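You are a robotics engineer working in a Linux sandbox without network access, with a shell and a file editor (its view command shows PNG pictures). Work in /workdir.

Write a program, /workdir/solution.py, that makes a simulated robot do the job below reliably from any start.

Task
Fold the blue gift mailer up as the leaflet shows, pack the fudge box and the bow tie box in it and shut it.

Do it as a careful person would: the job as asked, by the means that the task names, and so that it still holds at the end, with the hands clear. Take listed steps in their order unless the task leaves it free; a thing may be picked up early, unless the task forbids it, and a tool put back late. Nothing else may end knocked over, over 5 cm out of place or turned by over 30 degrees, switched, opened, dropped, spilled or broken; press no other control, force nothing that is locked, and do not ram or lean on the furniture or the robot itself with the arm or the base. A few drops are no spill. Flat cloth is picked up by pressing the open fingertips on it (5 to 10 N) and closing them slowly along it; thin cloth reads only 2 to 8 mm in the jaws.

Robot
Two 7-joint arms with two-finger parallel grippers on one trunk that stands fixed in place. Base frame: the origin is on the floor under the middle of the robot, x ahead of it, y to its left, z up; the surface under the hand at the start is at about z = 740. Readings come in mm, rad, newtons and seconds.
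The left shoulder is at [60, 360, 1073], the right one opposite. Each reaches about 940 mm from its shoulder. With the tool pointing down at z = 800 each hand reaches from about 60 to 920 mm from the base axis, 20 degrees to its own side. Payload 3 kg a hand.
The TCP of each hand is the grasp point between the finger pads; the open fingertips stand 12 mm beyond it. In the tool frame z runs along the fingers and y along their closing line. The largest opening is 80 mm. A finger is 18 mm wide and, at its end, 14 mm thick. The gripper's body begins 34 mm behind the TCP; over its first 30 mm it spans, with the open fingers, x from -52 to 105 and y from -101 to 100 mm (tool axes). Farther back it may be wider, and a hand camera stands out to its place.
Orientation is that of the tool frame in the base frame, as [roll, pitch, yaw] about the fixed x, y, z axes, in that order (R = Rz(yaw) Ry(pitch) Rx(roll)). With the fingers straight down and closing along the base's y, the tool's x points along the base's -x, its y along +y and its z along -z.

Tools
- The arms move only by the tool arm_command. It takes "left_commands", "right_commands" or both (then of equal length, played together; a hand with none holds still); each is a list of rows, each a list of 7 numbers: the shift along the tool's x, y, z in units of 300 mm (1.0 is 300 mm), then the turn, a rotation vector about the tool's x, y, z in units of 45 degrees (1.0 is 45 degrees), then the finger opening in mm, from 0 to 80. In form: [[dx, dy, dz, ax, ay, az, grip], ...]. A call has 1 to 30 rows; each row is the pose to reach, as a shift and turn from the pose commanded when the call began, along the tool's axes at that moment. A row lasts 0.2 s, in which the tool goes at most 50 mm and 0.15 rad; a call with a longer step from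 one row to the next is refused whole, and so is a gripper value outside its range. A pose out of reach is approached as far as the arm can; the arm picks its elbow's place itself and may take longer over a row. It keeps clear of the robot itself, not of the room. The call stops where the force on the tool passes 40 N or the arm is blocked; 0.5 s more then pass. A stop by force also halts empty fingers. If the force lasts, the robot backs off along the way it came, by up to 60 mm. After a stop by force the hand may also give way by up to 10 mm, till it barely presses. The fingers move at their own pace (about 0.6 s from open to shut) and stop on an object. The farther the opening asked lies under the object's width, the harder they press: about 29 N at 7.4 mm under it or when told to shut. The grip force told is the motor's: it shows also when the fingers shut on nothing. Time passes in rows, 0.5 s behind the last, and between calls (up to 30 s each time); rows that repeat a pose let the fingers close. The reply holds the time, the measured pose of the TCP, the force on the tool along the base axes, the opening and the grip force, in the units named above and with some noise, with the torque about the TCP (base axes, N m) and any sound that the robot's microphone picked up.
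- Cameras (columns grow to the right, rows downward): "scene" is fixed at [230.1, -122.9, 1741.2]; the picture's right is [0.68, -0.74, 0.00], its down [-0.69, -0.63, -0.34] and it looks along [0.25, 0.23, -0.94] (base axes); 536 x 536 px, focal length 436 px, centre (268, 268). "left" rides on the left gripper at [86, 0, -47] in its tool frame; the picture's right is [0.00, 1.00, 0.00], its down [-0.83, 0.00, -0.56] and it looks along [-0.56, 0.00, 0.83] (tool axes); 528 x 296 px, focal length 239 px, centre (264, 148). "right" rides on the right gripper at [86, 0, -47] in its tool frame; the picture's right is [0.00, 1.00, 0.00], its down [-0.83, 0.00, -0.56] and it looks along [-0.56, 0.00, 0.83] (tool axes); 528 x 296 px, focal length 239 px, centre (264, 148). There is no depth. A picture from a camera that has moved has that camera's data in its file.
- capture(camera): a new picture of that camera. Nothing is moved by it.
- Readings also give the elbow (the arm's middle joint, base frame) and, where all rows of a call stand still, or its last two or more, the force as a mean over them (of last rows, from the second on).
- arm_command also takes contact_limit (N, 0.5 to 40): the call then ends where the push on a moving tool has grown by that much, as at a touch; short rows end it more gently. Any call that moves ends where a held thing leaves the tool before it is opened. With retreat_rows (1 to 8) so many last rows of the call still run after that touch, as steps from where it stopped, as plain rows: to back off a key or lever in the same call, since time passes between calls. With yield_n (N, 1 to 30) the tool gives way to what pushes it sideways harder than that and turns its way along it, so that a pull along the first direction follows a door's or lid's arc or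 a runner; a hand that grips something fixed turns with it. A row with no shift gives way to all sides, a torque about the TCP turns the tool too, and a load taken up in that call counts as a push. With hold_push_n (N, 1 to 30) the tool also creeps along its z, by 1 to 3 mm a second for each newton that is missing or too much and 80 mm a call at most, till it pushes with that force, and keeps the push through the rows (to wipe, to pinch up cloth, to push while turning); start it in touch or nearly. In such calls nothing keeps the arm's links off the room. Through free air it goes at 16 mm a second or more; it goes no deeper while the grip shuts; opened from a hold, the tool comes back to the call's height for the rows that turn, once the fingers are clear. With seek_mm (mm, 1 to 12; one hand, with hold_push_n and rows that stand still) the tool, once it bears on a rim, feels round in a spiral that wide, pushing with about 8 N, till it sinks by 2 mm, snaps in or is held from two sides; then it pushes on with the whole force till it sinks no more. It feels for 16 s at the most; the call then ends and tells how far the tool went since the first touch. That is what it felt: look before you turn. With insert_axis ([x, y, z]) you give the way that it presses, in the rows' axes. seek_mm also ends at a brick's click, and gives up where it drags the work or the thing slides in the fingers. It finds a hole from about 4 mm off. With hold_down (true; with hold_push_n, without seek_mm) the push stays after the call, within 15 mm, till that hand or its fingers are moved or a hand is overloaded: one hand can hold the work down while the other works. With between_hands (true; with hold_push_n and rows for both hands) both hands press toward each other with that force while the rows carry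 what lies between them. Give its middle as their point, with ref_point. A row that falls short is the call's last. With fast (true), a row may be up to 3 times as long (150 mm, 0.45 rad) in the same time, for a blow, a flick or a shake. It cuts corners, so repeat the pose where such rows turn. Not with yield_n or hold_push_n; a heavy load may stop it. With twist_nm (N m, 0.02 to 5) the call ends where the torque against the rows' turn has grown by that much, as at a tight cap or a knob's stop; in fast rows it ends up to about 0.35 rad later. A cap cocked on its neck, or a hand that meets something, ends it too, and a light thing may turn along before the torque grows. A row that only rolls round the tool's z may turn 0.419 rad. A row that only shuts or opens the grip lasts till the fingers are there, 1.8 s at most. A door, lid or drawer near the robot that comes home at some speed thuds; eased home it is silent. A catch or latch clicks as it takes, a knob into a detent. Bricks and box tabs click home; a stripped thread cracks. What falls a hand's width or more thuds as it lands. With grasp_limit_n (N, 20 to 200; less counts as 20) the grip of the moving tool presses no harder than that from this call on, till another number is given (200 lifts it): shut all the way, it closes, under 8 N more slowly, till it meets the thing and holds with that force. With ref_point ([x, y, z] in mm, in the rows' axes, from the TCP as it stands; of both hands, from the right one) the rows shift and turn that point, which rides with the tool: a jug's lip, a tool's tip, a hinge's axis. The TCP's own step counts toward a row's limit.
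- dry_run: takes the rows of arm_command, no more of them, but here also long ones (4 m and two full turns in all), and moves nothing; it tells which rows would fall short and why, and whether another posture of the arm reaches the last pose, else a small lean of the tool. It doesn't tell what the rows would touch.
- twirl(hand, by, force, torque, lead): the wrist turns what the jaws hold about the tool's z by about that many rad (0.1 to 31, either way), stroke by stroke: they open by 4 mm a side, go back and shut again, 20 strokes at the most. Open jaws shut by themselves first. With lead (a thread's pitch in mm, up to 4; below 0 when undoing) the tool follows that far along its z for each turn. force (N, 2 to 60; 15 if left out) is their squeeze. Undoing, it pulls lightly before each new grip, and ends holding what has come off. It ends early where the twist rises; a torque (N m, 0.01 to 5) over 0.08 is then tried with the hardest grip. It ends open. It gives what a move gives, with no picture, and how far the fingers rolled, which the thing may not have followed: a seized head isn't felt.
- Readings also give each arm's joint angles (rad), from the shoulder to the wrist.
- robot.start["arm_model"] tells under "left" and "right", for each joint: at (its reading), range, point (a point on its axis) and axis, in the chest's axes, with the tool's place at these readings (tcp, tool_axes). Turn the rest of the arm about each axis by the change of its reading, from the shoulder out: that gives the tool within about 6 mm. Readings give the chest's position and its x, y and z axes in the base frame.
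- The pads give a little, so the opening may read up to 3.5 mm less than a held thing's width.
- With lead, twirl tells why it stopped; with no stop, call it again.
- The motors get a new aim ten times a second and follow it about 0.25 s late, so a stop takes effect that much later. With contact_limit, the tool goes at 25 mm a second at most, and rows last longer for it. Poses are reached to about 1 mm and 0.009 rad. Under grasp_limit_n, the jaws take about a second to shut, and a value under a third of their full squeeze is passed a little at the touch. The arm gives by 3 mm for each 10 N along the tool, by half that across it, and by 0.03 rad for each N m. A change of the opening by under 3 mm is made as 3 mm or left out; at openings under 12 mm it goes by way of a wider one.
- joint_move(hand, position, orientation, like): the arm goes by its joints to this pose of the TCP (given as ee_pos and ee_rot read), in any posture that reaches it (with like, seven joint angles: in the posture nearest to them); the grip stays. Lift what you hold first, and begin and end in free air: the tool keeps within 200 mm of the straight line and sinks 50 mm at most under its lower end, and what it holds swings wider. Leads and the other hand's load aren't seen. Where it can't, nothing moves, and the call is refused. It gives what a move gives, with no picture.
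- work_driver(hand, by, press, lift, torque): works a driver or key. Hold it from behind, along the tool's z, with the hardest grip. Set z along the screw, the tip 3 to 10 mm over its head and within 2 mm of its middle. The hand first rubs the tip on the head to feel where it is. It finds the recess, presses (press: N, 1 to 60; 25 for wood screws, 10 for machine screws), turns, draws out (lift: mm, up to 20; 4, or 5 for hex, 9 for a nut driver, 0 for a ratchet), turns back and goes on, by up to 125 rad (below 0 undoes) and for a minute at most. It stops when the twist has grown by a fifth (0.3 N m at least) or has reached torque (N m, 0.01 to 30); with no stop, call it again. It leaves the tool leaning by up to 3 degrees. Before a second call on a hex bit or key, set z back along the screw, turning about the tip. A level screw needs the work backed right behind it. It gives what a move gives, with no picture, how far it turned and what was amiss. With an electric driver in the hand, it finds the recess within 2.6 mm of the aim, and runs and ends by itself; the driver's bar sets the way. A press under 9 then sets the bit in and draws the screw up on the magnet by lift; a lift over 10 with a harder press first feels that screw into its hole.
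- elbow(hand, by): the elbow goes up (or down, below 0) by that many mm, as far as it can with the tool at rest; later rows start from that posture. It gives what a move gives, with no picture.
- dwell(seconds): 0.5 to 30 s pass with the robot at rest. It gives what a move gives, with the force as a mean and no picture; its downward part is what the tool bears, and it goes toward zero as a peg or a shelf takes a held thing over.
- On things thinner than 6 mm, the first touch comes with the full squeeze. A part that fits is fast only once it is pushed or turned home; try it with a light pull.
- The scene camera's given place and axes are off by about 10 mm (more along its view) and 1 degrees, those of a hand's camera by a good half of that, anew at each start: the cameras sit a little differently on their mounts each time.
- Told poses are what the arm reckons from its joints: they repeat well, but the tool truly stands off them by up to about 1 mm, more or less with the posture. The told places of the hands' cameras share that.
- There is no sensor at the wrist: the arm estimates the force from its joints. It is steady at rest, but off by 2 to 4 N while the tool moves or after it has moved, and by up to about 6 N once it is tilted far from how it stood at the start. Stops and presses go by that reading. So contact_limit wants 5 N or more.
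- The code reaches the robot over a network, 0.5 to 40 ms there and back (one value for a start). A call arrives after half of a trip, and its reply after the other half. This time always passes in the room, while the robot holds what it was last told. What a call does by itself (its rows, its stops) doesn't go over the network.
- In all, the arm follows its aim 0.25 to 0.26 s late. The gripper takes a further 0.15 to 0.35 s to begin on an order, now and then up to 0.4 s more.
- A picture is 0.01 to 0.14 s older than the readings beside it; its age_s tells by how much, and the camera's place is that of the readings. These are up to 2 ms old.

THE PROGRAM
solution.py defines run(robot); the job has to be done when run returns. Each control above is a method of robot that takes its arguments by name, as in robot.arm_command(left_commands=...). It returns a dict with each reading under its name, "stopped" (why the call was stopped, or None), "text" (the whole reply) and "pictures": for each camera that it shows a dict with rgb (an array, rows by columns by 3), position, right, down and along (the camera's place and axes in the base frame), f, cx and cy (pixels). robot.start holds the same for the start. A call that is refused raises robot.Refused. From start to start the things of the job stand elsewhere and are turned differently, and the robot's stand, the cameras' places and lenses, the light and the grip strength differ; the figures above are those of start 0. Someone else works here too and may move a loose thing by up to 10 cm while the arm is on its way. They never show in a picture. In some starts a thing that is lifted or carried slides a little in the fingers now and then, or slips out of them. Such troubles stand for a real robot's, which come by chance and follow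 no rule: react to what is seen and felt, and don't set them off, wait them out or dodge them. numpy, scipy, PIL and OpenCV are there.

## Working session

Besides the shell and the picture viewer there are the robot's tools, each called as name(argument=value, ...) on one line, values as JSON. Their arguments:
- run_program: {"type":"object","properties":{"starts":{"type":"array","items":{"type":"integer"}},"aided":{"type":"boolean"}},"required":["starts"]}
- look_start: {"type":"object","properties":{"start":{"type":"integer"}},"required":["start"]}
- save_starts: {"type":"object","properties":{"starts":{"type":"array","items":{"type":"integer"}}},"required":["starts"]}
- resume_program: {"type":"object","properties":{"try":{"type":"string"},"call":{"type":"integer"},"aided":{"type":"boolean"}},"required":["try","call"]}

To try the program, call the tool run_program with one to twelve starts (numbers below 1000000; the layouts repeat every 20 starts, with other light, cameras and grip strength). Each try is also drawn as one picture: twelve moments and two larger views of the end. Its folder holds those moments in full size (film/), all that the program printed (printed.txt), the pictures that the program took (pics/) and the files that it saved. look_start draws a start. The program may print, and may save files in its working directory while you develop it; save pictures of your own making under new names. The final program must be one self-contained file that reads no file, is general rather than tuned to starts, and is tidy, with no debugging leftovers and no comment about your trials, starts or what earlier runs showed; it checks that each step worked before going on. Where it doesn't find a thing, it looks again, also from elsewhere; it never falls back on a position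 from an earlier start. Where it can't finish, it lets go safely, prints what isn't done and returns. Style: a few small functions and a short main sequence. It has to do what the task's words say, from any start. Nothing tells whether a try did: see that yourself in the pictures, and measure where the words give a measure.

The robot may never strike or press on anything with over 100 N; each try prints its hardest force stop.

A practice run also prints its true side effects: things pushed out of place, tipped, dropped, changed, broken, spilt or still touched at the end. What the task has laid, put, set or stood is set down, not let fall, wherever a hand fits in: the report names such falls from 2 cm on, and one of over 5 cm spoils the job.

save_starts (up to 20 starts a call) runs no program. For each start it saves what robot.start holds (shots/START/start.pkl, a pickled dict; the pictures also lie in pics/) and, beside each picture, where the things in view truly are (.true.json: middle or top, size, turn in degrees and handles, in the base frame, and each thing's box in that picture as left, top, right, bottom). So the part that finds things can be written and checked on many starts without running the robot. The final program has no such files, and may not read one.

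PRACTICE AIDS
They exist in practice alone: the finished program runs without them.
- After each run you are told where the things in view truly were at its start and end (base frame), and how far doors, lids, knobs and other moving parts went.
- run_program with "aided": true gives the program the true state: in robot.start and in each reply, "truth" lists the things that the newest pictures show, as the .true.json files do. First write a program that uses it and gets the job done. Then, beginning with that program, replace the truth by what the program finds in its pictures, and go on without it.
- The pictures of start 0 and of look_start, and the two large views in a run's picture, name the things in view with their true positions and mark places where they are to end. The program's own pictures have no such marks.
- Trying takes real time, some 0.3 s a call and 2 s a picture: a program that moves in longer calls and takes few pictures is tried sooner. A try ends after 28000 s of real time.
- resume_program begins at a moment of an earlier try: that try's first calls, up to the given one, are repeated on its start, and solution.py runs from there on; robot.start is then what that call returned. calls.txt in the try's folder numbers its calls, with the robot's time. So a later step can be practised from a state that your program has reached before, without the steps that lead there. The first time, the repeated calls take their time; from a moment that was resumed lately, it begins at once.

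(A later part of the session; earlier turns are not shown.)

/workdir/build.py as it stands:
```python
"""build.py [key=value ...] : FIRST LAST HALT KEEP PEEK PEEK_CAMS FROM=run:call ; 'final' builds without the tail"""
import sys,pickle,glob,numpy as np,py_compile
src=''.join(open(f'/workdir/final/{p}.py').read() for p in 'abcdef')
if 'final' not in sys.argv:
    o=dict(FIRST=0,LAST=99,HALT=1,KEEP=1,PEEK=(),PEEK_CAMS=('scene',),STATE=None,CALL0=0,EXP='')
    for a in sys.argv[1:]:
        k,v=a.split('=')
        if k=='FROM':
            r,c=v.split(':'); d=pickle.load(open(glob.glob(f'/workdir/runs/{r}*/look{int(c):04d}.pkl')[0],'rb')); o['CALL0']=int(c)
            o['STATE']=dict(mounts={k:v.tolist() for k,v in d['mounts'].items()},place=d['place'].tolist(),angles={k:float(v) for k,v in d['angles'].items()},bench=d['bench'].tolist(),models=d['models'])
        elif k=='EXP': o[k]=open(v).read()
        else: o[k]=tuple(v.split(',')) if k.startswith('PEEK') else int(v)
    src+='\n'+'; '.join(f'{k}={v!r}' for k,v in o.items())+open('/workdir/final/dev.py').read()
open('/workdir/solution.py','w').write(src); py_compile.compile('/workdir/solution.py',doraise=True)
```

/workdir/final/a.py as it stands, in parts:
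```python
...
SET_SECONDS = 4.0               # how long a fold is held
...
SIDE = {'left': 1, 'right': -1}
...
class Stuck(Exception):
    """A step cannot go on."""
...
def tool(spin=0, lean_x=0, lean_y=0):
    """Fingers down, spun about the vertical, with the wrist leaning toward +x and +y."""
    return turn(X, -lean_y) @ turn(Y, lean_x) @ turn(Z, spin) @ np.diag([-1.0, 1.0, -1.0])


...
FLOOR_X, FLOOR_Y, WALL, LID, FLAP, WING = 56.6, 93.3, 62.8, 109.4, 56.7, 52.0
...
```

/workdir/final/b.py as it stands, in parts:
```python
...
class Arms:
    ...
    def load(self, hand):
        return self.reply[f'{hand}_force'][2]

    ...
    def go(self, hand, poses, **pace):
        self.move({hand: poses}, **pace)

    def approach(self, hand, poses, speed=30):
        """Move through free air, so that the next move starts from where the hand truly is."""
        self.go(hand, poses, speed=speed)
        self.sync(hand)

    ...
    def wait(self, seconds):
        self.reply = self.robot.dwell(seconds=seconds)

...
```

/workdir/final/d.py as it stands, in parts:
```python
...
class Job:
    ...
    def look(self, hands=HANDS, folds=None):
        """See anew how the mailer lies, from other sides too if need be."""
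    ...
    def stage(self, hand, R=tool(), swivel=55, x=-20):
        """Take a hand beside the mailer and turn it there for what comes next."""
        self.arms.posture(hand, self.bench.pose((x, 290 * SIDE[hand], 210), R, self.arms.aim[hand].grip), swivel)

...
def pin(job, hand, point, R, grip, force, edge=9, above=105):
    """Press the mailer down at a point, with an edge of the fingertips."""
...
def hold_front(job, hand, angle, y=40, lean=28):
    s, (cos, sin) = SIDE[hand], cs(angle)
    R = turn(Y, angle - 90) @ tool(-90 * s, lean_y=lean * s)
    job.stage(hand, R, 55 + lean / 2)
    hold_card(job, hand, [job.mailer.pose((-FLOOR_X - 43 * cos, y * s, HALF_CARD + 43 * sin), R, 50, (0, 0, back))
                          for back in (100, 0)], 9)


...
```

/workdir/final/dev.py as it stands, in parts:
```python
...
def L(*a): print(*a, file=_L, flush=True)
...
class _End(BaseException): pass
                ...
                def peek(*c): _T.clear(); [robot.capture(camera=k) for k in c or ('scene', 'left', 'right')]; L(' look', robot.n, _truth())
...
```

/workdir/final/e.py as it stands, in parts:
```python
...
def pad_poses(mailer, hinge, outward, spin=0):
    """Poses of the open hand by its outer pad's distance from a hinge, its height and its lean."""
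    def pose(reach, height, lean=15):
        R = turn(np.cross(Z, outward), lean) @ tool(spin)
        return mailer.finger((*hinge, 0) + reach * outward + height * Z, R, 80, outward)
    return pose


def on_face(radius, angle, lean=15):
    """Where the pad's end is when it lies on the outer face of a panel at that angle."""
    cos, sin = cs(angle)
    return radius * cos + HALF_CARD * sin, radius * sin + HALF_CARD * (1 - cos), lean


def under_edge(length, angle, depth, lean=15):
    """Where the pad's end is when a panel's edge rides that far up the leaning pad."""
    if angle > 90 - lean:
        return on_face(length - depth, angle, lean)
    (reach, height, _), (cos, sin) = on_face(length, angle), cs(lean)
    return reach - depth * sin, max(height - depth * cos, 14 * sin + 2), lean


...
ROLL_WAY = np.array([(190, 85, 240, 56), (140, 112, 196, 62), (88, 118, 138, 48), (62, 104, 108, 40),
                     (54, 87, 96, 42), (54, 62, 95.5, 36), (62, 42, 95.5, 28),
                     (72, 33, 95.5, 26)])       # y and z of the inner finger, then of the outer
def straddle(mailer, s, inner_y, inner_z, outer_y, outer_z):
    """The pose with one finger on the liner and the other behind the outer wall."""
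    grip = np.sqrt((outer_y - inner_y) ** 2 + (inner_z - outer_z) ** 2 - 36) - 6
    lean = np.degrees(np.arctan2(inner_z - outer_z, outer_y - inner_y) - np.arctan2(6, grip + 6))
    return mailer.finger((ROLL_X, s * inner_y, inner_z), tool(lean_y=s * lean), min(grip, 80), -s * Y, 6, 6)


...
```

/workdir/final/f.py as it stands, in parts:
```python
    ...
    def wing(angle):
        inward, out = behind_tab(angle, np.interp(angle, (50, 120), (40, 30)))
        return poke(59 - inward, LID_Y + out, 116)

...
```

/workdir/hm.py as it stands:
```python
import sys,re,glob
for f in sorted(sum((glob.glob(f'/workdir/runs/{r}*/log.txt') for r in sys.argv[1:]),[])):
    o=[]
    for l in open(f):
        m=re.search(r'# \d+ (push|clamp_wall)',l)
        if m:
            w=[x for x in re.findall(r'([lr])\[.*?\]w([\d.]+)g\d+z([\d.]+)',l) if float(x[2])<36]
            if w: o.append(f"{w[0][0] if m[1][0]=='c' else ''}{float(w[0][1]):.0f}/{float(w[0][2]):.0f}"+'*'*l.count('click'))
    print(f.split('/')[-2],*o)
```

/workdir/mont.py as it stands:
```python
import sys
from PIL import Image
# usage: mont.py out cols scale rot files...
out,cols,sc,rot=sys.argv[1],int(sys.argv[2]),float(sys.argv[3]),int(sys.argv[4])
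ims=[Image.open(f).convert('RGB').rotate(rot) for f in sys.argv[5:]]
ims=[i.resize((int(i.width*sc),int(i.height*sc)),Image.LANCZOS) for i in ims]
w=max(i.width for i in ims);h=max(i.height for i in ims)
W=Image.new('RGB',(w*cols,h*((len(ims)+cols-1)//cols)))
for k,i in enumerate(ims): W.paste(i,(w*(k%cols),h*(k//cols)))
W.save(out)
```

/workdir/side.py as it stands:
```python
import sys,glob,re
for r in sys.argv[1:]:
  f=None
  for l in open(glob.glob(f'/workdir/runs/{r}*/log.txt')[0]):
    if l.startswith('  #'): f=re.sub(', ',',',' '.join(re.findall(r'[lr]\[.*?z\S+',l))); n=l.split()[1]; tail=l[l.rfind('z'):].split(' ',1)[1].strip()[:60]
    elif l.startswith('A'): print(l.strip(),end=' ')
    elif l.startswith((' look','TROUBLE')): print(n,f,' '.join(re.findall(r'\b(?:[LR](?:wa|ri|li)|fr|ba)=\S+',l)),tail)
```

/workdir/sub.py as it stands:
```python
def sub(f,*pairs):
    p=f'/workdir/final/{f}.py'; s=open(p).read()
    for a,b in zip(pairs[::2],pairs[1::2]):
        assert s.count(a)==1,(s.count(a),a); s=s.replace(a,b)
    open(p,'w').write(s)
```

```bash
cd /workdir && python3 side.py 095 | sed 's/R[a-z]*=[0-9]* *//g; s/fr=[0-9]* //; s/ba=[0-9]* //'
```

```text
321 l[1,1,-1]w80.0g0z255.1 r[0,0,12]w2.9g31z41.5 
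A [7, 10] 328 l[2,1,-1]w80.0g1z30.0 r[-1,0,12]w2.9g32z41.5 Lli=19 Lri=3 
A [13, 16] 331 l[2,0,0]w80.0g0z40.4 r[-1,-2,13]w2.9g32z41.5 Lli=22 Lwa=4 Lri=5 
A [19, 22] 334 l[1,0,-1]w80.0g1z51.2 r[-1,-1,12]w2.9g32z41.5 Lli=24 Lwa=7 Lri=7 
A [25, 28] 337 l[2,0,0]w80.0g0z60.9 r[-1,-2,12]w2.9g32z41.5 Lli=27 Lwa=11 Lri=8 
A [32, 36] 340 l[2,1,-1]w80.0g0z72.8 r[-1,-1,12]w2.9g31z41.5 Lli=31 Lwa=14 Lri=11 
A [40, 44] 343 l[1,3,0]w80.0g0z83.5 r[-1,-1,12]w2.9g32z41.5 Lli=36 Lwa=19 Lri=15 
A [48, 52] 346 l[0,3,-2]w80.0g0z90.6 r[-2,-1,12]w2.9g32z41.5 Lli=39 Lwa=21 Lri=25 
A [56, 60] 349 l[1,2,-2]w80.0g0z98.1 r[-3,-3,13]w2.9g32z41.5 Lli=41 Lwa=22 Lri=36 
A [64, 68] 352 l[0,1,1]w80.0g1z104.3 r[-2,-2,13]w2.9g32z41.5 Lli=42 Lwa=16 Lri=46 
A [75, 80] 355 l[1,-1,0]w80.0g0z107.8 r[-2,-2,12]w2.9g32z41.5 Lwa=5 
A [85, 90] 358 l[0,0,-1]w80.0g0z108.2 r[-2,-2,13]w2.9g32z41.5 
A [95, 100] 361 l[0,0,0]w80.0g0z106.2 r[-2,-2,13]w2.9g32z41.5 
365 l[1,-1,-1]w80.0g0z160.4 r[-1,-1,13]w2.9g32z41.5 Lli=18 Lri=19 
```

```bash
cd /workdir && python3 lg.py 094_start22 -v 544 557 | cut -c1-170;  python3 lg.py 094_start27 -v 489 501 | cut -c1-170; ls runs/094_start22/pics | grep png | tail -24 | tr '\n' ' '
```

```text
look 544 [0.0] err [1.3,-0.3,0.5] [460.0,-4.0] 1 t0 ba=90 fr=89 Lli=88 Lwi=85 Lwa=90 Lri=91 li=-69 Rli=91 Rwi=85 Rwa=90 Rri=89 fl=63 | off:
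STEP 14 pack the bow tie box ok call 544 t 959
# 545 posture:288<stage:558<pin_rim:590 l[2,2,0]w80.0g0z200.8 r[-1,-1,1]w80.0g0z255.3
# 546 posture:290<stage:558<pin_rim:590 l[4,2,2]w80.0g0z201.9 r[0,-1,0]w80.0g0z255.4
# 547 pin_rim:591<lower_lid:1103 l[4,4,3]w44.0g0z96.1 r[1,0,1]w80.0g0z255.6
# 548 pin:572<pin_rim:592<lower_lid:1103 l[6,3,1]w44.0g0z80.2 r[1,0,0]w80.0g0z255.4
# 549 approach:257<pin:574<pin_rim:592 l[6,4,2]w44.0g0z76.7 r[0,0,1]w80.0g0z255.4
# 550 pin:576<pin_rim:592<lower_lid:1103 l[5,5,8]w44.0g0z65.5 r[1,1,0]w80.0g0z255.4
# 551 shift:261<bear:274<pin:577 l[5,2,18]w44.0g0z65.2 r[0,1,0]w80.0g0z255.5
# 552 overlook:500<look:538<lower_lid:1104 l[4,2,19]w44.0g0z65.2 r[0,-2,0]w80.0g0z254.9
look 554 [0.0] err [1.3,-0.6,0.7] [460.0,-4.0] 1 t0 ba=90 fr=89 Lli=88 Lwi=85 Lwa=90 Lri=91 li=-69 Rli=91 Rwi=85 Rwa=90 Rri=89 fl=63 | off:
# 555 approach:257<lower_lid:1112 l[4,3,17]w44.0g0z65.2 r[0,-2,1]w50.0g0z78.2
# 556 lower_lid:1113 l[3,3,2]w44.0g0z65.1 r[2,-2,3]w49.8g0z122.0  stopped in row 30 (right hand): the force on the tool passed its limit at 45 N (the readin
TROUBLE stopped in row 30 (right hand): the force on the tool passed its limit at 45 N (the readings are from after the stop); the commanded pose is now the measured one
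[400.0,-4.0] -31 t0 ba=91 fr=90 Lli=85 Lwi=85 Lwa=90 Lri=95 li=29 Rfe=90 Rli=91 Rwi=85 Rwa=90 Rri=89 fl=63
# 489 pin:572<pin_rim:592<lower_lid:1103 l[2,-1,0]w43.6g0z78.8 r[0,0,1]w79.9g0z255.5
# 490 approach:257<pin:574<pin_rim:592 l[2,-2,1]w43.6g0z75.8 r[0,0,1]w79.9g0z255.5
# 491 pin:576<pin_rim:592<lower_lid:1103 l[3,-2,10]w43.6g0z65.4 r[0,0,1]w79.9g0z255.5
# 492 shift:261<bear:274<pin:577 l[3,-2,14]w43.6g0z65.3 r[0,0,1]w79.9g0z255.6
# 493 overlook:500<look:538<lower_lid:1104 l[3,-2,14]w43.6g0z65.3 r[0,0,1]w79.9g0z255.8
look 495 [0.0] err [1.2,-0.7,0.8] [456.0,0.0] 1 t0 ba=90 fr=89 Lli=90 Lwi=84 Lwa=90 Lri=89 li=-70 Rli=90 Rwi=85 Rwa=90 Rri=89 fl=63 | off: fr+3
# 496 approach:257<lower_lid:1112 l[3,-2,15]w43.6g0z65.3 r[0,1,1]w50.2g0z80.1
# 497 lower_lid:1113 l[2,-3,14]w43.6g0z65.2 r[1,1,2]w49.8g0z108.4
# 498 lower_lid:1113 l[2,-4,14]w43.6g0z65.2 r[-1,0,1]w50.2g0z84.8
# 499 wait:284<lower_lid:1114 l[2,-3,14]w43.6g0z65.2 r[0,0,1]w49.8g0z85.1
# 500 lower_lid:1115 l[2,-3,13]w43.6g0z65.2 r[-1,2,0]w50.2g0z214.5
# 501 shift:261<let_go:302<release:561 l[2,-3,5]w43.6g0z65.4 r[-1,2,1]w50.2g0z214.2
565_left.png 567_scene.png 568_left.png 580_scene.png 581_left.png 582_right.png 591_scene.png 592_right.png 595_scene.png 596_left.png 597_right.png 611_scene.png 612_left.png 613_right.png 622_scene.png 623_right.png 634_scene.png 635_left.png 636_right.png 645_scene.png 646_right.png 658_scene.png 659_left.png 660_right.png 
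```

```bash
cd /workdir && P=runs/094_start22/pics; python3 mont.py /tmp/m.png 2 1.2 0 $P/592_right.png $P/596_left.png $P/597_right.png $P/581_left.png
```

```text
(no output)
```

View /tmp/m.png

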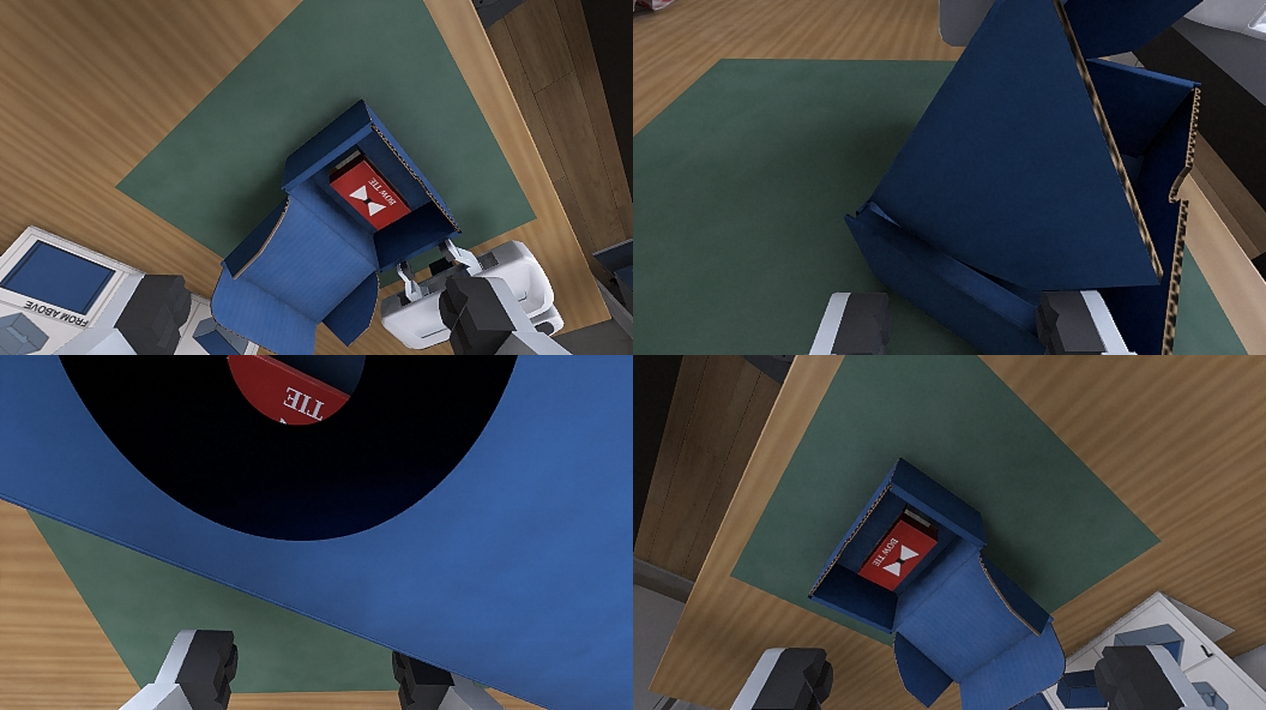

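```bash
cd /workdir && cat > x1.py <<'E'
hold_front(job, 'right', 88)
job.look(['left'])
job.stage('left')
hand='left'
pad = pad_poses(job.mailer, (-12, FLOOR_Y), Y)
arms.go(hand, [pad(145, 90, 28)])
arms.approach(hand, [pad(138, 9, 28)], speed=15)
W=[(118,9,28),(105,13,28)]+[on_face(95,a,np.interp(a,(45,90),(28,15))) for a in range(13,101,8)]
for i in range(0,len(W),1):
    arms.go(hand, [pad(*w) for w in W[i:i+1]], speed=10)
    L('A',np.round(W[i])); peek('scene','left','right')
arms.wait(2)
arms.go(hand, [pad(95, 100), pad(110, 150)])
job.look(['left'],{'left wall':50,'left rim':3,'left liner':15})
E
python3 build.py FROM=094_start21:312 EXP=x1.py
```

```text
(no output)
```

resume_program(try="094_start21", call=312, aided=true)

```text
start 21: the program ran to its end; ended at 584 s after 71 calls; force stops 0; side effects: post box front is still touched; picture: runs/096_start21/film.png
truly, at the start (base frame, mm): blue gift mailer middle [513.0, -2.0, 741.0], turned -106.0 degrees; fudge box middle [547.0, -395.0, 749.0], turned 121.0 degrees; blue gift mailer inside top [517.0, -4.0, 743.0], turned -106.0 degrees; bow tie box middle [547.0, 296.0, 749.0], turned 93.0 degrees; blue gift mailer left front ear middle [462.0, 132.0, 741.0], turned to -0.0 degrees (shut 90.0, open 0.0); blue gift mailer left inner wall middle [567.0, 184.0, 741.0], turned to 0.0 degrees (shut 90.0, open 0.0); blue gift mailer left wall top middle [558.0, 151.0, 741.0], turned to 0.0 degrees (shut 90.0, open 0.0); blue gift mailer left outer wall middle [548.0, 118.0, 741.0], turned to -0.0 degrees (shut 90.0, open 0.0); blue gift mailer right inner wall middle [459.0, -189.0, 741.0], turned to 0.0 degrees (shut 90.0, open 0.0); blue gift mailer right wall top middle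 [469.0, -156.0, 741.0], turned to 0.0 degrees (shut 90.0, open 0.0); blue gift mailer right outer wall middle [478.0, -123.0, 741.0], turned to -0.0 degrees (shut 90.0, open 0.0); blue gift mailer right back ear middle [564.0, -137.0, 741.0], turned to 0.0 degrees (shut 90.0, open 0.0); blue gift mailer front wall middle [429.0, 22.0, 741.0], turned to 0.0 degrees (shut 90.0, open 0.0); blue gift mailer left back ear middle [628.0, 84.0, 741.0], turned to 0.0 degrees (shut 90.0, open 0.0); blue gift mailer right front ear middle [398.0, -89.0, 741.0], turned to -0.0 degrees (shut 90.0, open 0.0); blue gift mailer right lid wing middle [652.0, -152.0, 741.0], turned to 0.0 degrees (shut 90.0, open 0.0)
truly, at the end (base frame, mm): blue gift mailer middle [454.0, 0.0, 742.0], turned -89.0 degrees; fudge box middle [547.0, -395.0, 749.0], turned 121.0 degrees; blue gift mailer inside top [458.0, 0.0, 743.0], turned -89.0 degrees; bow tie box middle [472.0, 342.0, 749.0], turned 180.0 degrees; blue gift mailer front wall middle [397.0, -1.0, 773.0], turned to 88.0 degrees (shut 90.0, open 0.0); blue gift mailer right front ear middle [423.0, -91.0, 773.0], turned to 89.5 degrees (shut 90.0, open 0.0); blue gift mailer right inner wall middle [455.0, -87.0, 774.0], turned to 89.8 degrees (shut 90.0, open 0.0); blue gift mailer right outer wall middle [456.0, -94.0, 773.0], turned to 89.5 degrees (shut 90.0, open 0.0); blue gift mailer right back ear middle [488.0, -90.0, 773.0], turned to 89.5 degrees (shut 90.0, open 0.0); blue gift mailer back wall middle [512.0, 1.0, 773.0], turned to 87.3 degrees (shut 90.0, open 0.0); blue gift mailer left front ear middle [420.0, 93.0, 773.0], turned to 81.9 degrees (shut 90.0, open 0.0); blue gift mailer lid middle [516.0, 1.0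, 859.0], turned to 0.7 degrees (shut 90.0, open 0.0); blue gift mailer right lid wing middle [511.0, -104.0, 860.0], turned to 16.5 degrees (shut 90.0, open 0.0); blue gift mailer left back ear middle [486.0, 94.0, 773.0], turned to 80.8 degrees (shut 90.0, open 0.0); blue gift mailer left outer wall middle [453.0, 119.0, 760.0], turned to 34.5 degrees (shut 90.0, open 0.0); blue gift mailer left lid wing middle [514.0, 106.0, 860.0], turned to 0.3 degrees (shut 90.0, open 0.0)
truly, parts that move: blue gift mailer left front ear turns from 90 (shut) to 0 (open) degrees: -0 at the start, -0 to 87.5 on the way, 81.9 at the end; blue gift mailer left inner wall turns from 90 (shut) to 0 (open) degrees: 0 at the start, 0 to 36.6 on the way, 17.9 at the end; blue gift mailer left wall top turns from 90 (shut) to 0 (open) degrees: 0 at the start, -0.5 to 24.5 on the way, 10 at the end; blue gift mailer left outer wall turns from 90 (shut) to 0 (open) degrees: -0 at the start, -0 to 71.5 on the way, 34.5 at the end; blue gift mailer right inner wall turns from 90 (shut) to 0 (open) degrees: 0 at the start, 0 to 89.8 on the way, 89.8 at the end; blue gift mailer right wall top turns from 90 (shut) to 0 (open) degrees: 0 at the start, 0 to 89.6 on the way, 89.6 at the end; blue gift mailer right outer wall turns from 90 (shut) to 0 (open) degrees: -0 at the start, -0 to 89.5 on the way, 89.5 at the end; blue gift mailer right back ear turns from 90 (shut) to 0 (open) degrees: 0 at the start, 0 to 89.5 on the way, 89.5 at the end
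```

```bash
cd /workdir && python3 side.py 096 | sed 's/R[a-z]*=[0-9]* *//g; s/fr=[0-9]* //; s/ba=[0-9]* //; s/ r\[[^ ]*//'; tail -1 runs/096*/log.txt
```

```text
320 l[0,-1,-1]w80.0g0z255.1 
A [118   9  28] 327 l[1,2,0]w80.0g0z26.9 Lli=18 Lri=2 
A [105  13  28] 331 l[0,0,0]w80.0g0z30.9 Lli=19 Lwa=5 Lri=4 
A [93. 21. 28.] 335 l[1,1,0]w80.0g0z39.2 Lli=21 Lwa=10 Lri=5 
A [89. 34. 28.] 339 l[1,1,-1]w80.0g1z51.5 Lli=22 Lwa=15 Lri=6 
A [84. 46. 28.] 343 l[1,1,-1]w80.0g1z63.2 Lli=27 Lwa=18 Lri=10 
A [77. 57. 28.] 347 l[1,1,-3]w80.0g0z75.1 Lli=32 Lwa=21 Lri=13 
A [68. 68. 28.] 351 l[1,2,-3]w80.0g0z84.7 Lli=35 Lwa=26 Lri=16 
A [58. 76. 26.] 355 l[0,2,-1]w80.0g0z93.0 Lli=36 Lwa=29 Lri=24 
A [47. 84. 23.] 359 l[1,2,0]w80.0g0z99.6 Lli=37 Lwa=37 Lri=24 
A [35. 90. 21.] 363 l[0,1,0]w80.0g0z103.9 Lli=36 Lwa=45 Lri=24 
A [23. 94. 19.] 367 l[1,0,0]w80.0g0z106.8 Lli=36 Lwa=53 Lri=24 
A [10. 96. 16.] 371 l[0,2,2]w80.0g0z107.7 Lli=35 Lwa=62 Lri=23 
A [-3. 96. 15.] 375 l[0,1,2]w80.0g0z107.7 Lli=33 Lwa=72 Lri=22 
381 l[0,-1,-1]w80.0g0z255.2 Lwa=34 
 look 383 [0.02, 0.02] err [0.9, 2.0, 0.1] [454.0, 0.0] 1 t0 ba=87 fr=88 Lbe=81 Lfe=82 Lwa=34 Rbe=90 Rfe=90 Rli=90 Rwi=16 Rwa=90 Rri=90 | off: Lwa+5 Rwa-4
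```

```bash
cd /workdir && python3 - <<'E'
import pickle
d=pickle.load(open('runs/094_start22/look0054.pkl','rb')); print(d['truth'].get('bow tie box'))
from sub import sub
sub('e','''    """Ramp a side's edge up until its three panels stand upright."""
    arms, pad = job.arms, pad_poses(job.mailer, (-12, FLOOR_Y * SIDE[hand]), SIDE[hand] * Y)
    arms.go(hand, [pad(145, 90, 28)])
    arms.approach(hand, [pad(138, 9, 28)], speed=15)
    arms.go(hand, [pad(*under_edge(124, a, np.interp(a, (7, 55), (10, 28)), np.interp(a, (45, 90), (28, 15))))
                   for a in [*range(7, 26, 3), *range(28, 71, 4), *range(75, 103, 5)]], speed=10)
    arms.wait(2)
    arms.go(hand, [pad(95, 100), pad(110, 150)])
''','''    """Reach deep under a side's edge and swing its three panels up, till the outer wall stays half up."""
    arms, mailer = job.arms, job.look([hand])
    for end in (106, 114, 122):
        pad = pad_poses(mailer, (-12, FLOOR_Y * SIDE[hand]), SIDE[hand] * Y)
        job.stage(hand)
        arms.go(hand, [pad(145, 90, 28)])
        arms.approach(hand, [pad(138, 9, 28)], speed=15)
        arms.go(hand, [pad(112, 9, 28)] + [pad(*on_face(95, a, 28)) for a in np.linspace(13, end, 14)], speed=10)
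        arms.wait(2)
        arms.go(hand, [pad(95, 105, 28), pad(110, 150)])
        mailer = job.look([hand], {f'{hand} wall': 50, f'{hand} rim': 5, f'{hand} liner': 16})
        if mailer.angles[f'{hand} wall'] > 40:
            return
    raise Stuck('the side wall does not stay up')
''',
'''    arms.approach(hand, [straddle(mailer, s, *ROLL_WAY[0] + (0, up, 0, up)) for up in (65, 0)])
''','''    job.stage(hand)
    arms.clicks = 0
    arms.approach(hand, [straddle(mailer, s, *ROLL_WAY[0] + (0, up, 0, up)) for up in (65, 0)])
''',
'''    arms, before = job.arms, job.arms.clicks
''','''    arms = job.arms
''','arms.clicks - before >= 2','arms.clicks >= 2','arms.clicks == before','not arms.clicks',
'''    job.look(['right'])
    job.stage('right')
    raise_side''','''    raise_side''',
'''    job.look(['left'])
    job.stage('left')
    raise_side''','''    raise_side''',
'[*range(0, 131, 10), 135]','[*range(0, 141, 10), 145]','(110, 120, 130, 135)','(110, 120, 130, 140, 147)')
sub('d','''job.mailer.pose((-8, 150 * s, 105), R, 44)''','''job.mailer.pose((-2, 150 * s, 105), R, 70)''',
'''pin(job, hand, (-8, 90.8 * s, 66), R, 44, 14, edge=-9, above=14)''','''pin(job, hand, (-2, 90.3 * s, 66), R, 70, 22, edge=-9, above=14)''')
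sub('f','tool(0, lean), 50, (9, 0, 0))','tool(0, lean), 80, (9, 0, 0))',
"{'right front ear': 80, 'right back ear': 75, 'back': 66}","{'right front ear': 84, 'right back ear': 81, 'back': 66}",
"{'left front ear': 80, 'left back ear': 75, 'back': 65}","{'left front ear': 84, 'left back ear': 81, 'back': 65}")
E
python3 build.py FROM=094_start28:152 FIRST=4 KEEP=0
```

```text
{'name': 'bow tie box', 'centre': [487.0, 320.0, 749.0], 'size': [100.0, 50.0, 18.0], 'yaw': -144.0, 'tilt': 0, 'foot_top_z': [740.0, 758.0]}
```

resume_program(try="094_start28", call=152, aided=true)

```text
start 28: the program ran to its end; ended at 895 s after 378 calls; force stops 0; side effects: none; picture: runs/097_start28/film.png
truly, at the start (base frame, mm): blue gift mailer middle [428.0, -54.0, 741.0], turned -89.0 degrees; fudge box middle [421.0, -389.0, 749.0], turned 80.0 degrees; blue gift mailer inside top [432.0, -54.0, 743.0], turned -89.0 degrees; bow tie box middle [427.0, 271.0, 749.0], turned 61.0 degrees; blue gift mailer left lid wing middle [601.0, 54.0, 741.0], turned to 0.0 degrees (shut 90.0, open 0.0); gift mailer leaflet middle [848.0, 24.0, 873.0], turned -86.0 degrees; blue gift mailer left back ear middle [512.0, 62.0, 741.0], turned to 0.0 degrees (shut 90.0, open 0.0); blue gift mailer right inner wall middle [431.0, -248.0, 741.0], turned to 0.0 degrees (shut 90.0, open 0.0); blue gift mailer lid middle [602.0, -51.0, 741.0], turned to -0.0 degrees (shut 90.0, open 0.0); blue gift mailer right wall top middle [431.0, -214.0, 741.0], turned to 0.0 degrees (shut 90.0, open 0.0); blue gift mailer tuck flap middle [685.0, -49.0, 741.0], turned to 0.0 degrees (shut 90.0, open 0.0); blue gift mailer right outer wall middle [430.0, -179.0, 741.0], turned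 to -0.0 degrees (shut 90.0, open 0.0); blue gift mailer right back ear middle [517.0, -168.0, 741.0], turned to 0.0 degrees (shut 90.0, open 0.0); blue gift mailer back wall middle [516.0, -53.0, 741.0], turned to -0.0 degrees (shut 90.0, open 0.0); blue gift mailer left wall top middle [425.0, 106.0, 741.0], turned to 0.0 degrees (shut 90.0, open 0.0); blue gift mailer left outer wall middle [425.0, 71.0, 741.0], turned to -0.0 degrees (shut 90.0, open 0.0)
truly, at the end (base frame, mm): blue gift mailer middle [390.0, -4.0, 742.0], turned -117.0 degrees; fudge box middle [391.0, -6.0, 752.0], turned 62.0 degrees; blue gift mailer inside top [393.0, -6.0, 743.0], turned -117.0 degrees; bow tie box middle [391.0, -4.0, 770.0], turned 62.0 degrees; blue gift mailer right lid wing middle [362.0, -84.0, 846.0], turned to 86.3 degrees (shut 90.0, open 0.0); blue gift mailer tuck flap middle [374.0, 4.0, 906.0], turned to 62.4 degrees (shut 90.0, open 0.0); blue gift mailer left lid wing middle [439.0, 65.0, 846.0], turned to 84.8 degrees (shut 90.0, open 0.0); blue gift mailer lid middle [419.0, -19.0, 855.0], turned to 23.0 degrees (shut 90.0, open 0.0); blue gift mailer left wall top middle [431.0, 76.0, 804.0], turned to 95.0 degrees (shut 90.0, open 0.0); blue gift mailer right wall top middle [349.0, -85.0, 805.0], turned to 88.3 degrees (shut 90.0, open 0.0); blue gift mailer left outer wall middle [433.0, 79.0, 773.0], turned to 89.6 degrees (shut 90.0, open 0.0); blue gift mailer left inner wall middle [430.0, 73.0, 773.0], turned to 85.3 degrees (shut 90.0, open 0.0); blue gift mailer right outer wall middle [347.0, -88.0, 773.0], turned to 89.6 degrees (shut 90.0, open 0.0); blue gift mailer right inner wall middle [350.0, -81.0, 774.0], turned to 91.1 degrees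 (shut 90.0, open 0.0); blue gift mailer back wall middle [440.0, -30.0, 773.0], turned to 91.1 degrees (shut 90.0, open 0.0); blue gift mailer front wall middle [339.0, 22.0, 773.0], turned to 89.5 degrees (shut 90.0, open 0.0)
truly, parts that move: blue gift mailer left lid wing turns from 90 (shut) to 0 (open) degrees: 0 at the start, 0 to 147.4 on the way, 84.8 at the end; blue gift mailer left back ear turns from 90 (shut) to 0 (open) degrees: 0 at the start, -3.7 to 140.5 on the way, 89.5 at the end; blue gift mailer right inner wall turns from 90 (shut) to 0 (open) degrees: 0 at the start, 0 to 122.3 on the way, 91.1 at the end; blue gift mailer lid turns from 90 (shut) to 0 (open) degrees: -0 at the start, -111.9 to 69 on the way, 23 at the end; blue gift mailer right wall top turns from 90 (shut) to 0 (open) degrees: 0 at the start, -0.3 to 89.5 on the way, 88.3 at the end; blue gift mailer tuck flap turns from 90 (shut) to 0 (open) degrees: 0 at the start, -0.4 to 116.1 on the way, 62.4 at the end; blue gift mailer right outer wall turns from 90 (shut) to 0 (open) degrees: -0 at the start, -0 to 93.8 on the way, 89.6 at the end; blue gift mailer right back ear turns from 90 (shut) to 0 (open) degrees: 0 at the start, -1.1 to 139.6 on the way, 89.5 at the end
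failed lower the lid
```

```bash
cd /workdir && python3 lg.py 097; python3 hm.py 097; grep " look" runs/097*/log.txt | sed 's/err.*\] [0-9-]* t/t/' | cut -c1-170 | head -15
```

```text
097_start28 bench 4:188 5:219 6:232 7:254 8:320 9:371 10:399 11:427 12:455 13:482 14:506 15!:530 | err [(-0.4, 1.8), (-0.9, 0.9), (-0.6, 0.6)] misfit 0.04
    look 530 [0.01, 0.81] err [1.1, -0.7, -0.5] [390.0, -4.0] -27 t0 ba=91 fr=90 Lli=85 Lwi=85 Lwa=90 Lri=95 li=23 Rli=91 Rwi=86 Rwa=90 Rri=88 fl=62 | off: Lli+4 Lri-6 Rwi+3
097_start28 r9/26 9/21 11/20** 20/20 l20/31 l15/30 l9/29** 9/20 11/20 20/20
 look 157 [0.0] t0 Rwi=15 | off: 
 look 166 [0.0] t0 ba=74 fr=83 Rwi=15 | off: 
 look 188 [0.01, 0.06] t0 Rbe=80 Rfe=85 Rwi=15 | off: Rbe+4
 look 197 [0.01] t0 ba=64 fr=83 Rbe=80 Rfe=85 Rwi=15 | off: Rbe+5
 look 219 [0.0, 0.05] t0 Lbe=80 Lfe=86 Rbe=80 Rfe=85 Rwi=15 | off: Lbe+6 Rbe+5
 look 232 [0.0, 0.0] t0 Lbe=80 Lfe=86 Lli=14 Rbe=80 Rfe=85 Rli=14 Rwi=15 | off: Lbe+6 Rbe+4
 look 241 [0.0] t0 ba=65 fr=81 Lbe=80 Lfe=86 Lli=14 Rbe=80 Rfe=85 | off: Lbe+6 Rbe+4
 look 254 [0.0, 0.0] t0 Lbe=80 Lfe=86 Lli=14 Rbe=80 Rfe=85 Rli=14 Rwi=15 | off: Lbe+7 Rbe+4
 look 264 [0.0] t0 ba=75 fr=79 Lbe=80 Lfe=86 Rbe=80 Rfe=85 Rli=14 Rwi=15 | off: Lbe+6 Rbe+4
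 look 275 [0.0, 0.11] t0 ba=74 Lbe=80 Lfe=86 Rbe=80 Rfe=85 Rli=16 Rwi=15 Rwa=48 fl=2 | off: Lbe+6 Rbe+4 Rwa+3 fl-3
 look 320 [0.01, 0.09] t0 Lbe=80 Lfe=86 Lli=14 Rbe=90 Rfe=90 Rli=91 Rwi=15 Rwa=90 Rri=88 | off: Lbe+6
 look 330 [0.0] t1 ba=88 fr=89 Lbe=80 Lfe=86 Rbe=90 Rli=91 Rwi=15 Rwa=90 Rri=88 | off: Lbe+6
 look 341 [0.0, 0.04] t0 ba=88 fr=88 Lbe=84 Lfe=86 Lwa=48 Rbe=90 Rli=91 Rwi=15 Rwa=90 Rri=88 | off: 
 look 371 [0.0, 0.14] t0 ba=89 fr=89 Lbe=90 Lfe=90 Lli=89 Lwa=90 Lri=90 Rbe=90 Rli=91 Rwi=15 Rwa=90 Rri=88 | off: 
 look 381 [0.02] t0 ba=89 fr=89 Lli=89 Lwa=90 Lri=90 Rli=91 Rwi=15 Rwa=90 Rri=88 | off: 
```

```bash
cd /workdir && python3 lg.py 097 -v 512 521 | cut -c1-120; python3 - <<'E'
from sub import sub
sub('f','''[wing(a) for a in range(0, 141, 10)], speed=8)
    arms.wait(SET_SECONDS)''','''[wing(a) for a in range(0, 151, 10)], speed=8)
    arms.wait(2 * SET_SECONDS)''',"{'left wing': 85}","{'left wing': 91}","{'right wing': 85}","{'right wing': 91}")
E
python3 build.py FROM=097_start28:371 FIRST=10 KEEP=0
```

```text
# 512 pin:576<pin_rim:592<lower_lid:1107 l[0,-2,7]w70.1g0z65.4 r[1,-1,-1]w80.0g0z255.8
# 513 shift:261<bear:274<pin:577 l[0,-2,21]w70.1g0z64.9 r[1,-1,-1]w80.0g0z255.9
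# 514 overlook:500<look:538<lower_lid:1108 l[0,-2,21]w70.1g0z64.9 r[0,-1,0]w80.0g0z255.1
look 516 [0.0] err [1.8,-0.5,0.1] [440.0,2.0] 2 t0 ba=90 fr=89 Lli=89 Lwi=85 Lwa=90 Lri=90 li=-69 Rli=91 Rwi=86 Rwa=90 R
# 517 approach:257<lower_lid:1116 l[-1,-1,21]w70.1g0z64.9 r[0,-1,-1]w80.0g0z80.5
# 518 lower_lid:1117 l[-9,-1,20]w71.5g5z63.5 r[4,-1,0]w80.0g0z108.8
# 519 lower_lid:1117 l[-9,-1,20]w71.5g5z63.5 r[1,2,5]w80.0g0z88.2
# 520 wait:284<lower_lid:1118 l[-9,-1,20]w71.5g5z63.5 r[1,2,5]w80.0g0z87.8
# 521 lower_lid:1119 l[-8,-1,20]w71.5g4z63.5 r[0,0,-2]w80.0g0z215.7
```

resume_program(try="097_start28", call=371, aided=true)

```text
start 28: the program ran to its end; ended at 953 s after 188 calls; force stops 0; side effects: none; picture: runs/098_start28/film.png
truly, at the start (base frame, mm): blue gift mailer middle [428.0, -54.0, 741.0], turned -89.0 degrees; fudge box middle [421.0, -389.0, 749.0], turned 80.0 degrees; blue gift mailer inside top [432.0, -54.0, 743.0], turned -89.0 degrees; bow tie box middle [427.0, 271.0, 749.0], turned 61.0 degrees; blue gift mailer left lid wing middle [601.0, 54.0, 741.0], turned to 0.0 degrees (shut 90.0, open 0.0); gift mailer leaflet middle [848.0, 24.0, 873.0], turned -86.0 degrees; blue gift mailer left back ear middle [512.0, 62.0, 741.0], turned to 0.0 degrees (shut 90.0, open 0.0); blue gift mailer right inner wall middle [431.0, -248.0, 741.0], turned to 0.0 degrees (shut 90.0, open 0.0); blue gift mailer lid middle [602.0, -51.0, 741.0], turned to -0.0 degrees (shut 90.0, open 0.0); blue gift mailer right wall top middle [431.0, -214.0, 741.0], turned to 0.0 degrees (shut 90.0, open 0.0); blue gift mailer tuck flap middle [685.0, -49.0, 741.0], turned to 0.0 degrees (shut 90.0, open 0.0); blue gift mailer right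 outer wall middle [430.0, -179.0, 741.0], turned to -0.0 degrees (shut 90.0, open 0.0); blue gift mailer right back ear middle [517.0, -168.0, 741.0], turned to 0.0 degrees (shut 90.0, open 0.0); blue gift mailer back wall middle [516.0, -53.0, 741.0], turned to -0.0 degrees (shut 90.0, open 0.0); blue gift mailer left wall top middle [425.0, 106.0, 741.0], turned to 0.0 degrees (shut 90.0, open 0.0); blue gift mailer left outer wall middle [425.0, 71.0, 741.0], turned to -0.0 degrees (shut 90.0, open 0.0)
truly, at the end (base frame, mm): blue gift mailer left wall top middle [435.0, 93.0, 805.0], turned to 88.7 degrees (shut 90.0, open 0.0); blue gift mailer right wall top middle [443.0, -87.0, 805.0], turned to 88.7 degrees (shut 90.0, open 0.0); blue gift mailer left lid wing middle [436.0, 84.0, 779.0], turned to 91.6 degrees (shut 90.0, open 0.0); blue gift mailer right lid wing middle [443.0, -79.0, 779.0], turned to 90.9 degrees (shut 90.0, open 0.0); blue gift mailer left outer wall middle [435.0, 96.0, 773.0], turned to 89.6 degrees (shut 90.0, open 0.0); blue gift mailer left inner wall middle [435.0, 89.0, 774.0], turned to 90.7 degrees (shut 90.0, open 0.0); blue gift mailer right outer wall middle [443.0, -91.0, 773.0], turned to 89.6 degrees (shut 90.0, open 0.0); blue gift mailer right inner wall middle [442.0, -84.0, 774.0], turned to 90.7 degrees (shut 90.0, open 0.0); blue gift mailer lid middle [439.0, 3.0, 802.0], turned to 91.2 degrees (shut 90.0, open 0.0); blue gift mailer front wall middle [382.0, 0.0, 773.0], turned to 89.2 degrees (shut 90.0, open 0.0); blue gift mailer tuck flap middle [385.0, 0.0, 772.0], turned to 88.4 degrees (shut 90.0, open 0.0); blue gift mailer back wall middle [495.0, 5.0, 773.0], turned to 91.2 degrees (shut 90.0,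 open 0.0)
truly, parts that move: blue gift mailer left lid wing turns from 90 (shut) to 0 (open) degrees: 0 at the start, 0 to 154.4 on the way, 91.6 at the end; blue gift mailer left back ear turns from 90 (shut) to 0 (open) degrees: 0 at the start, -1.1 to 138 on the way, 89.5 at the end; blue gift mailer right inner wall turns from 90 (shut) to 0 (open) degrees: 0 at the start, 0 to 122 on the way, 90.7 at the end; blue gift mailer lid turns from 90 (shut) to 0 (open) degrees: -0 at the start, -112.9 to 91.2 on the way, 91.2 at the end; blue gift mailer right wall top turns from 90 (shut) to 0 (open) degrees: 0 at the start, -0.4 to 90 on the way, 88.7 at the end; blue gift mailer tuck flap turns from 90 (shut) to 0 (open) degrees: 0 at the start, 0 to 115.6 on the way, 88.4 at the end; blue gift mailer right outer wall turns from 90 (shut) to 0 (open) degrees: -0 at the start, -0 to 93.9 on the way, 89.6 at the end; blue gift mailer right back ear turns from 90 (shut) to 0 (open) degrees: 0 at the start, -1.1 to 139.6 on the way, 89.5 at the end
done
```

```bash
cd /workdir && python3 lg.py 098; grep -B1 "STEP" runs/098*/log.txt | grep look | sed 's/err \[[^]]*\]//' | cut -c1-190; grep "wait.*fold_wing\|# [0-9]* lower_lid" runs/098*/log.txt | cut -c1-120
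```

```text
098_start28 bench 10:404 11:432 12:460 13:487 14:511 15:535 16:559 | err [(0.6, 1.4), (-0.3, 0.5), (-0.1, 0.6)] misfit 0.04
 look 404 [0.0, 0.06]  [436.0, 3.0] 2 t0 ba=90 fr=89 Lli=91 Lwi=92 Lwa=90 Lri=89 Rli=90 Rwi=15 Rwa=90 Rri=89 | off: 
 look 432 [0.01, 0.06]  [439.0, 3.0] 2 t0 ba=90 fr=89 Lli=91 Lwi=92 Lwa=90 Lri=89 Rli=90 Rwi=91 Rwa=90 Rri=89 | off: 
 look 460 [0.0, 0.39]  [439.0, 3.0] 2 t0 ba=90 fr=89 Lli=91 Lwi=92 Lwa=90 Lri=89 li=-70 Rli=91 Rwi=91 Rwa=90 Rri=89 fl=63 | off: 
 look 487 [0.04]  [439.0, 3.0] 2 t0 ba=90 fr=89 Lli=91 Lwi=92 Lwa=90 Lri=89 li=-70 Rli=91 Rwi=91 Rwa=90 Rri=89 fl=63 | off: 
 look 511 [0.01]  [439.0, 3.0] 2 t0 ba=90 fr=89 Lli=91 Lwi=92 Lwa=90 Lri=89 li=-70 Rli=91 Rwi=91 Rwa=90 Rri=89 fl=63 | off: 
 look 535 [0.0, 0.36]  [439.0, 3.0] 2 t0 ba=91 fr=89 Lli=91 Lwi=92 Lwa=90 Lri=89 li=31 Rli=91 Rwi=91 Rwa=90 Rri=89 fl=63 | off: 
 look 559 [0.0, 0.16]  [439.0, 3.0] 2 t0 ba=91 fr=89 Lli=91 Lwi=92 Lwa=90 Lri=89 li=91 Rli=91 Rwi=91 Rwa=90 Rri=89 fl=88 | off: fr+4
  # 391 wait:284<fold_wing:1050 l[-2, 2, -3]w79.8g0z106.6 r[1, -2, 8]w2.9g30z43.3  
  # 419 wait:284<fold_wing:1050 l[0, 1, 11]w2.9g30z43.6 r[-6, -3, 1]w79.8g0z107.1  
  # 523 lower_lid:1117 l[-1, -2, 21]w70.1g0z65.0 r[2, 0, 1]w79.7g0z108.2  
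  # 524 lower_lid:1117 l[1, -2, 20]w70.1g0z65.0 r[1, 0, 1]w79.7g0z85.2  
  # 526 lower_lid:1119 l[1, -3, 23]w70.1g0z65.0 r[0, -2, -3]w79.7g0z214.4  
```

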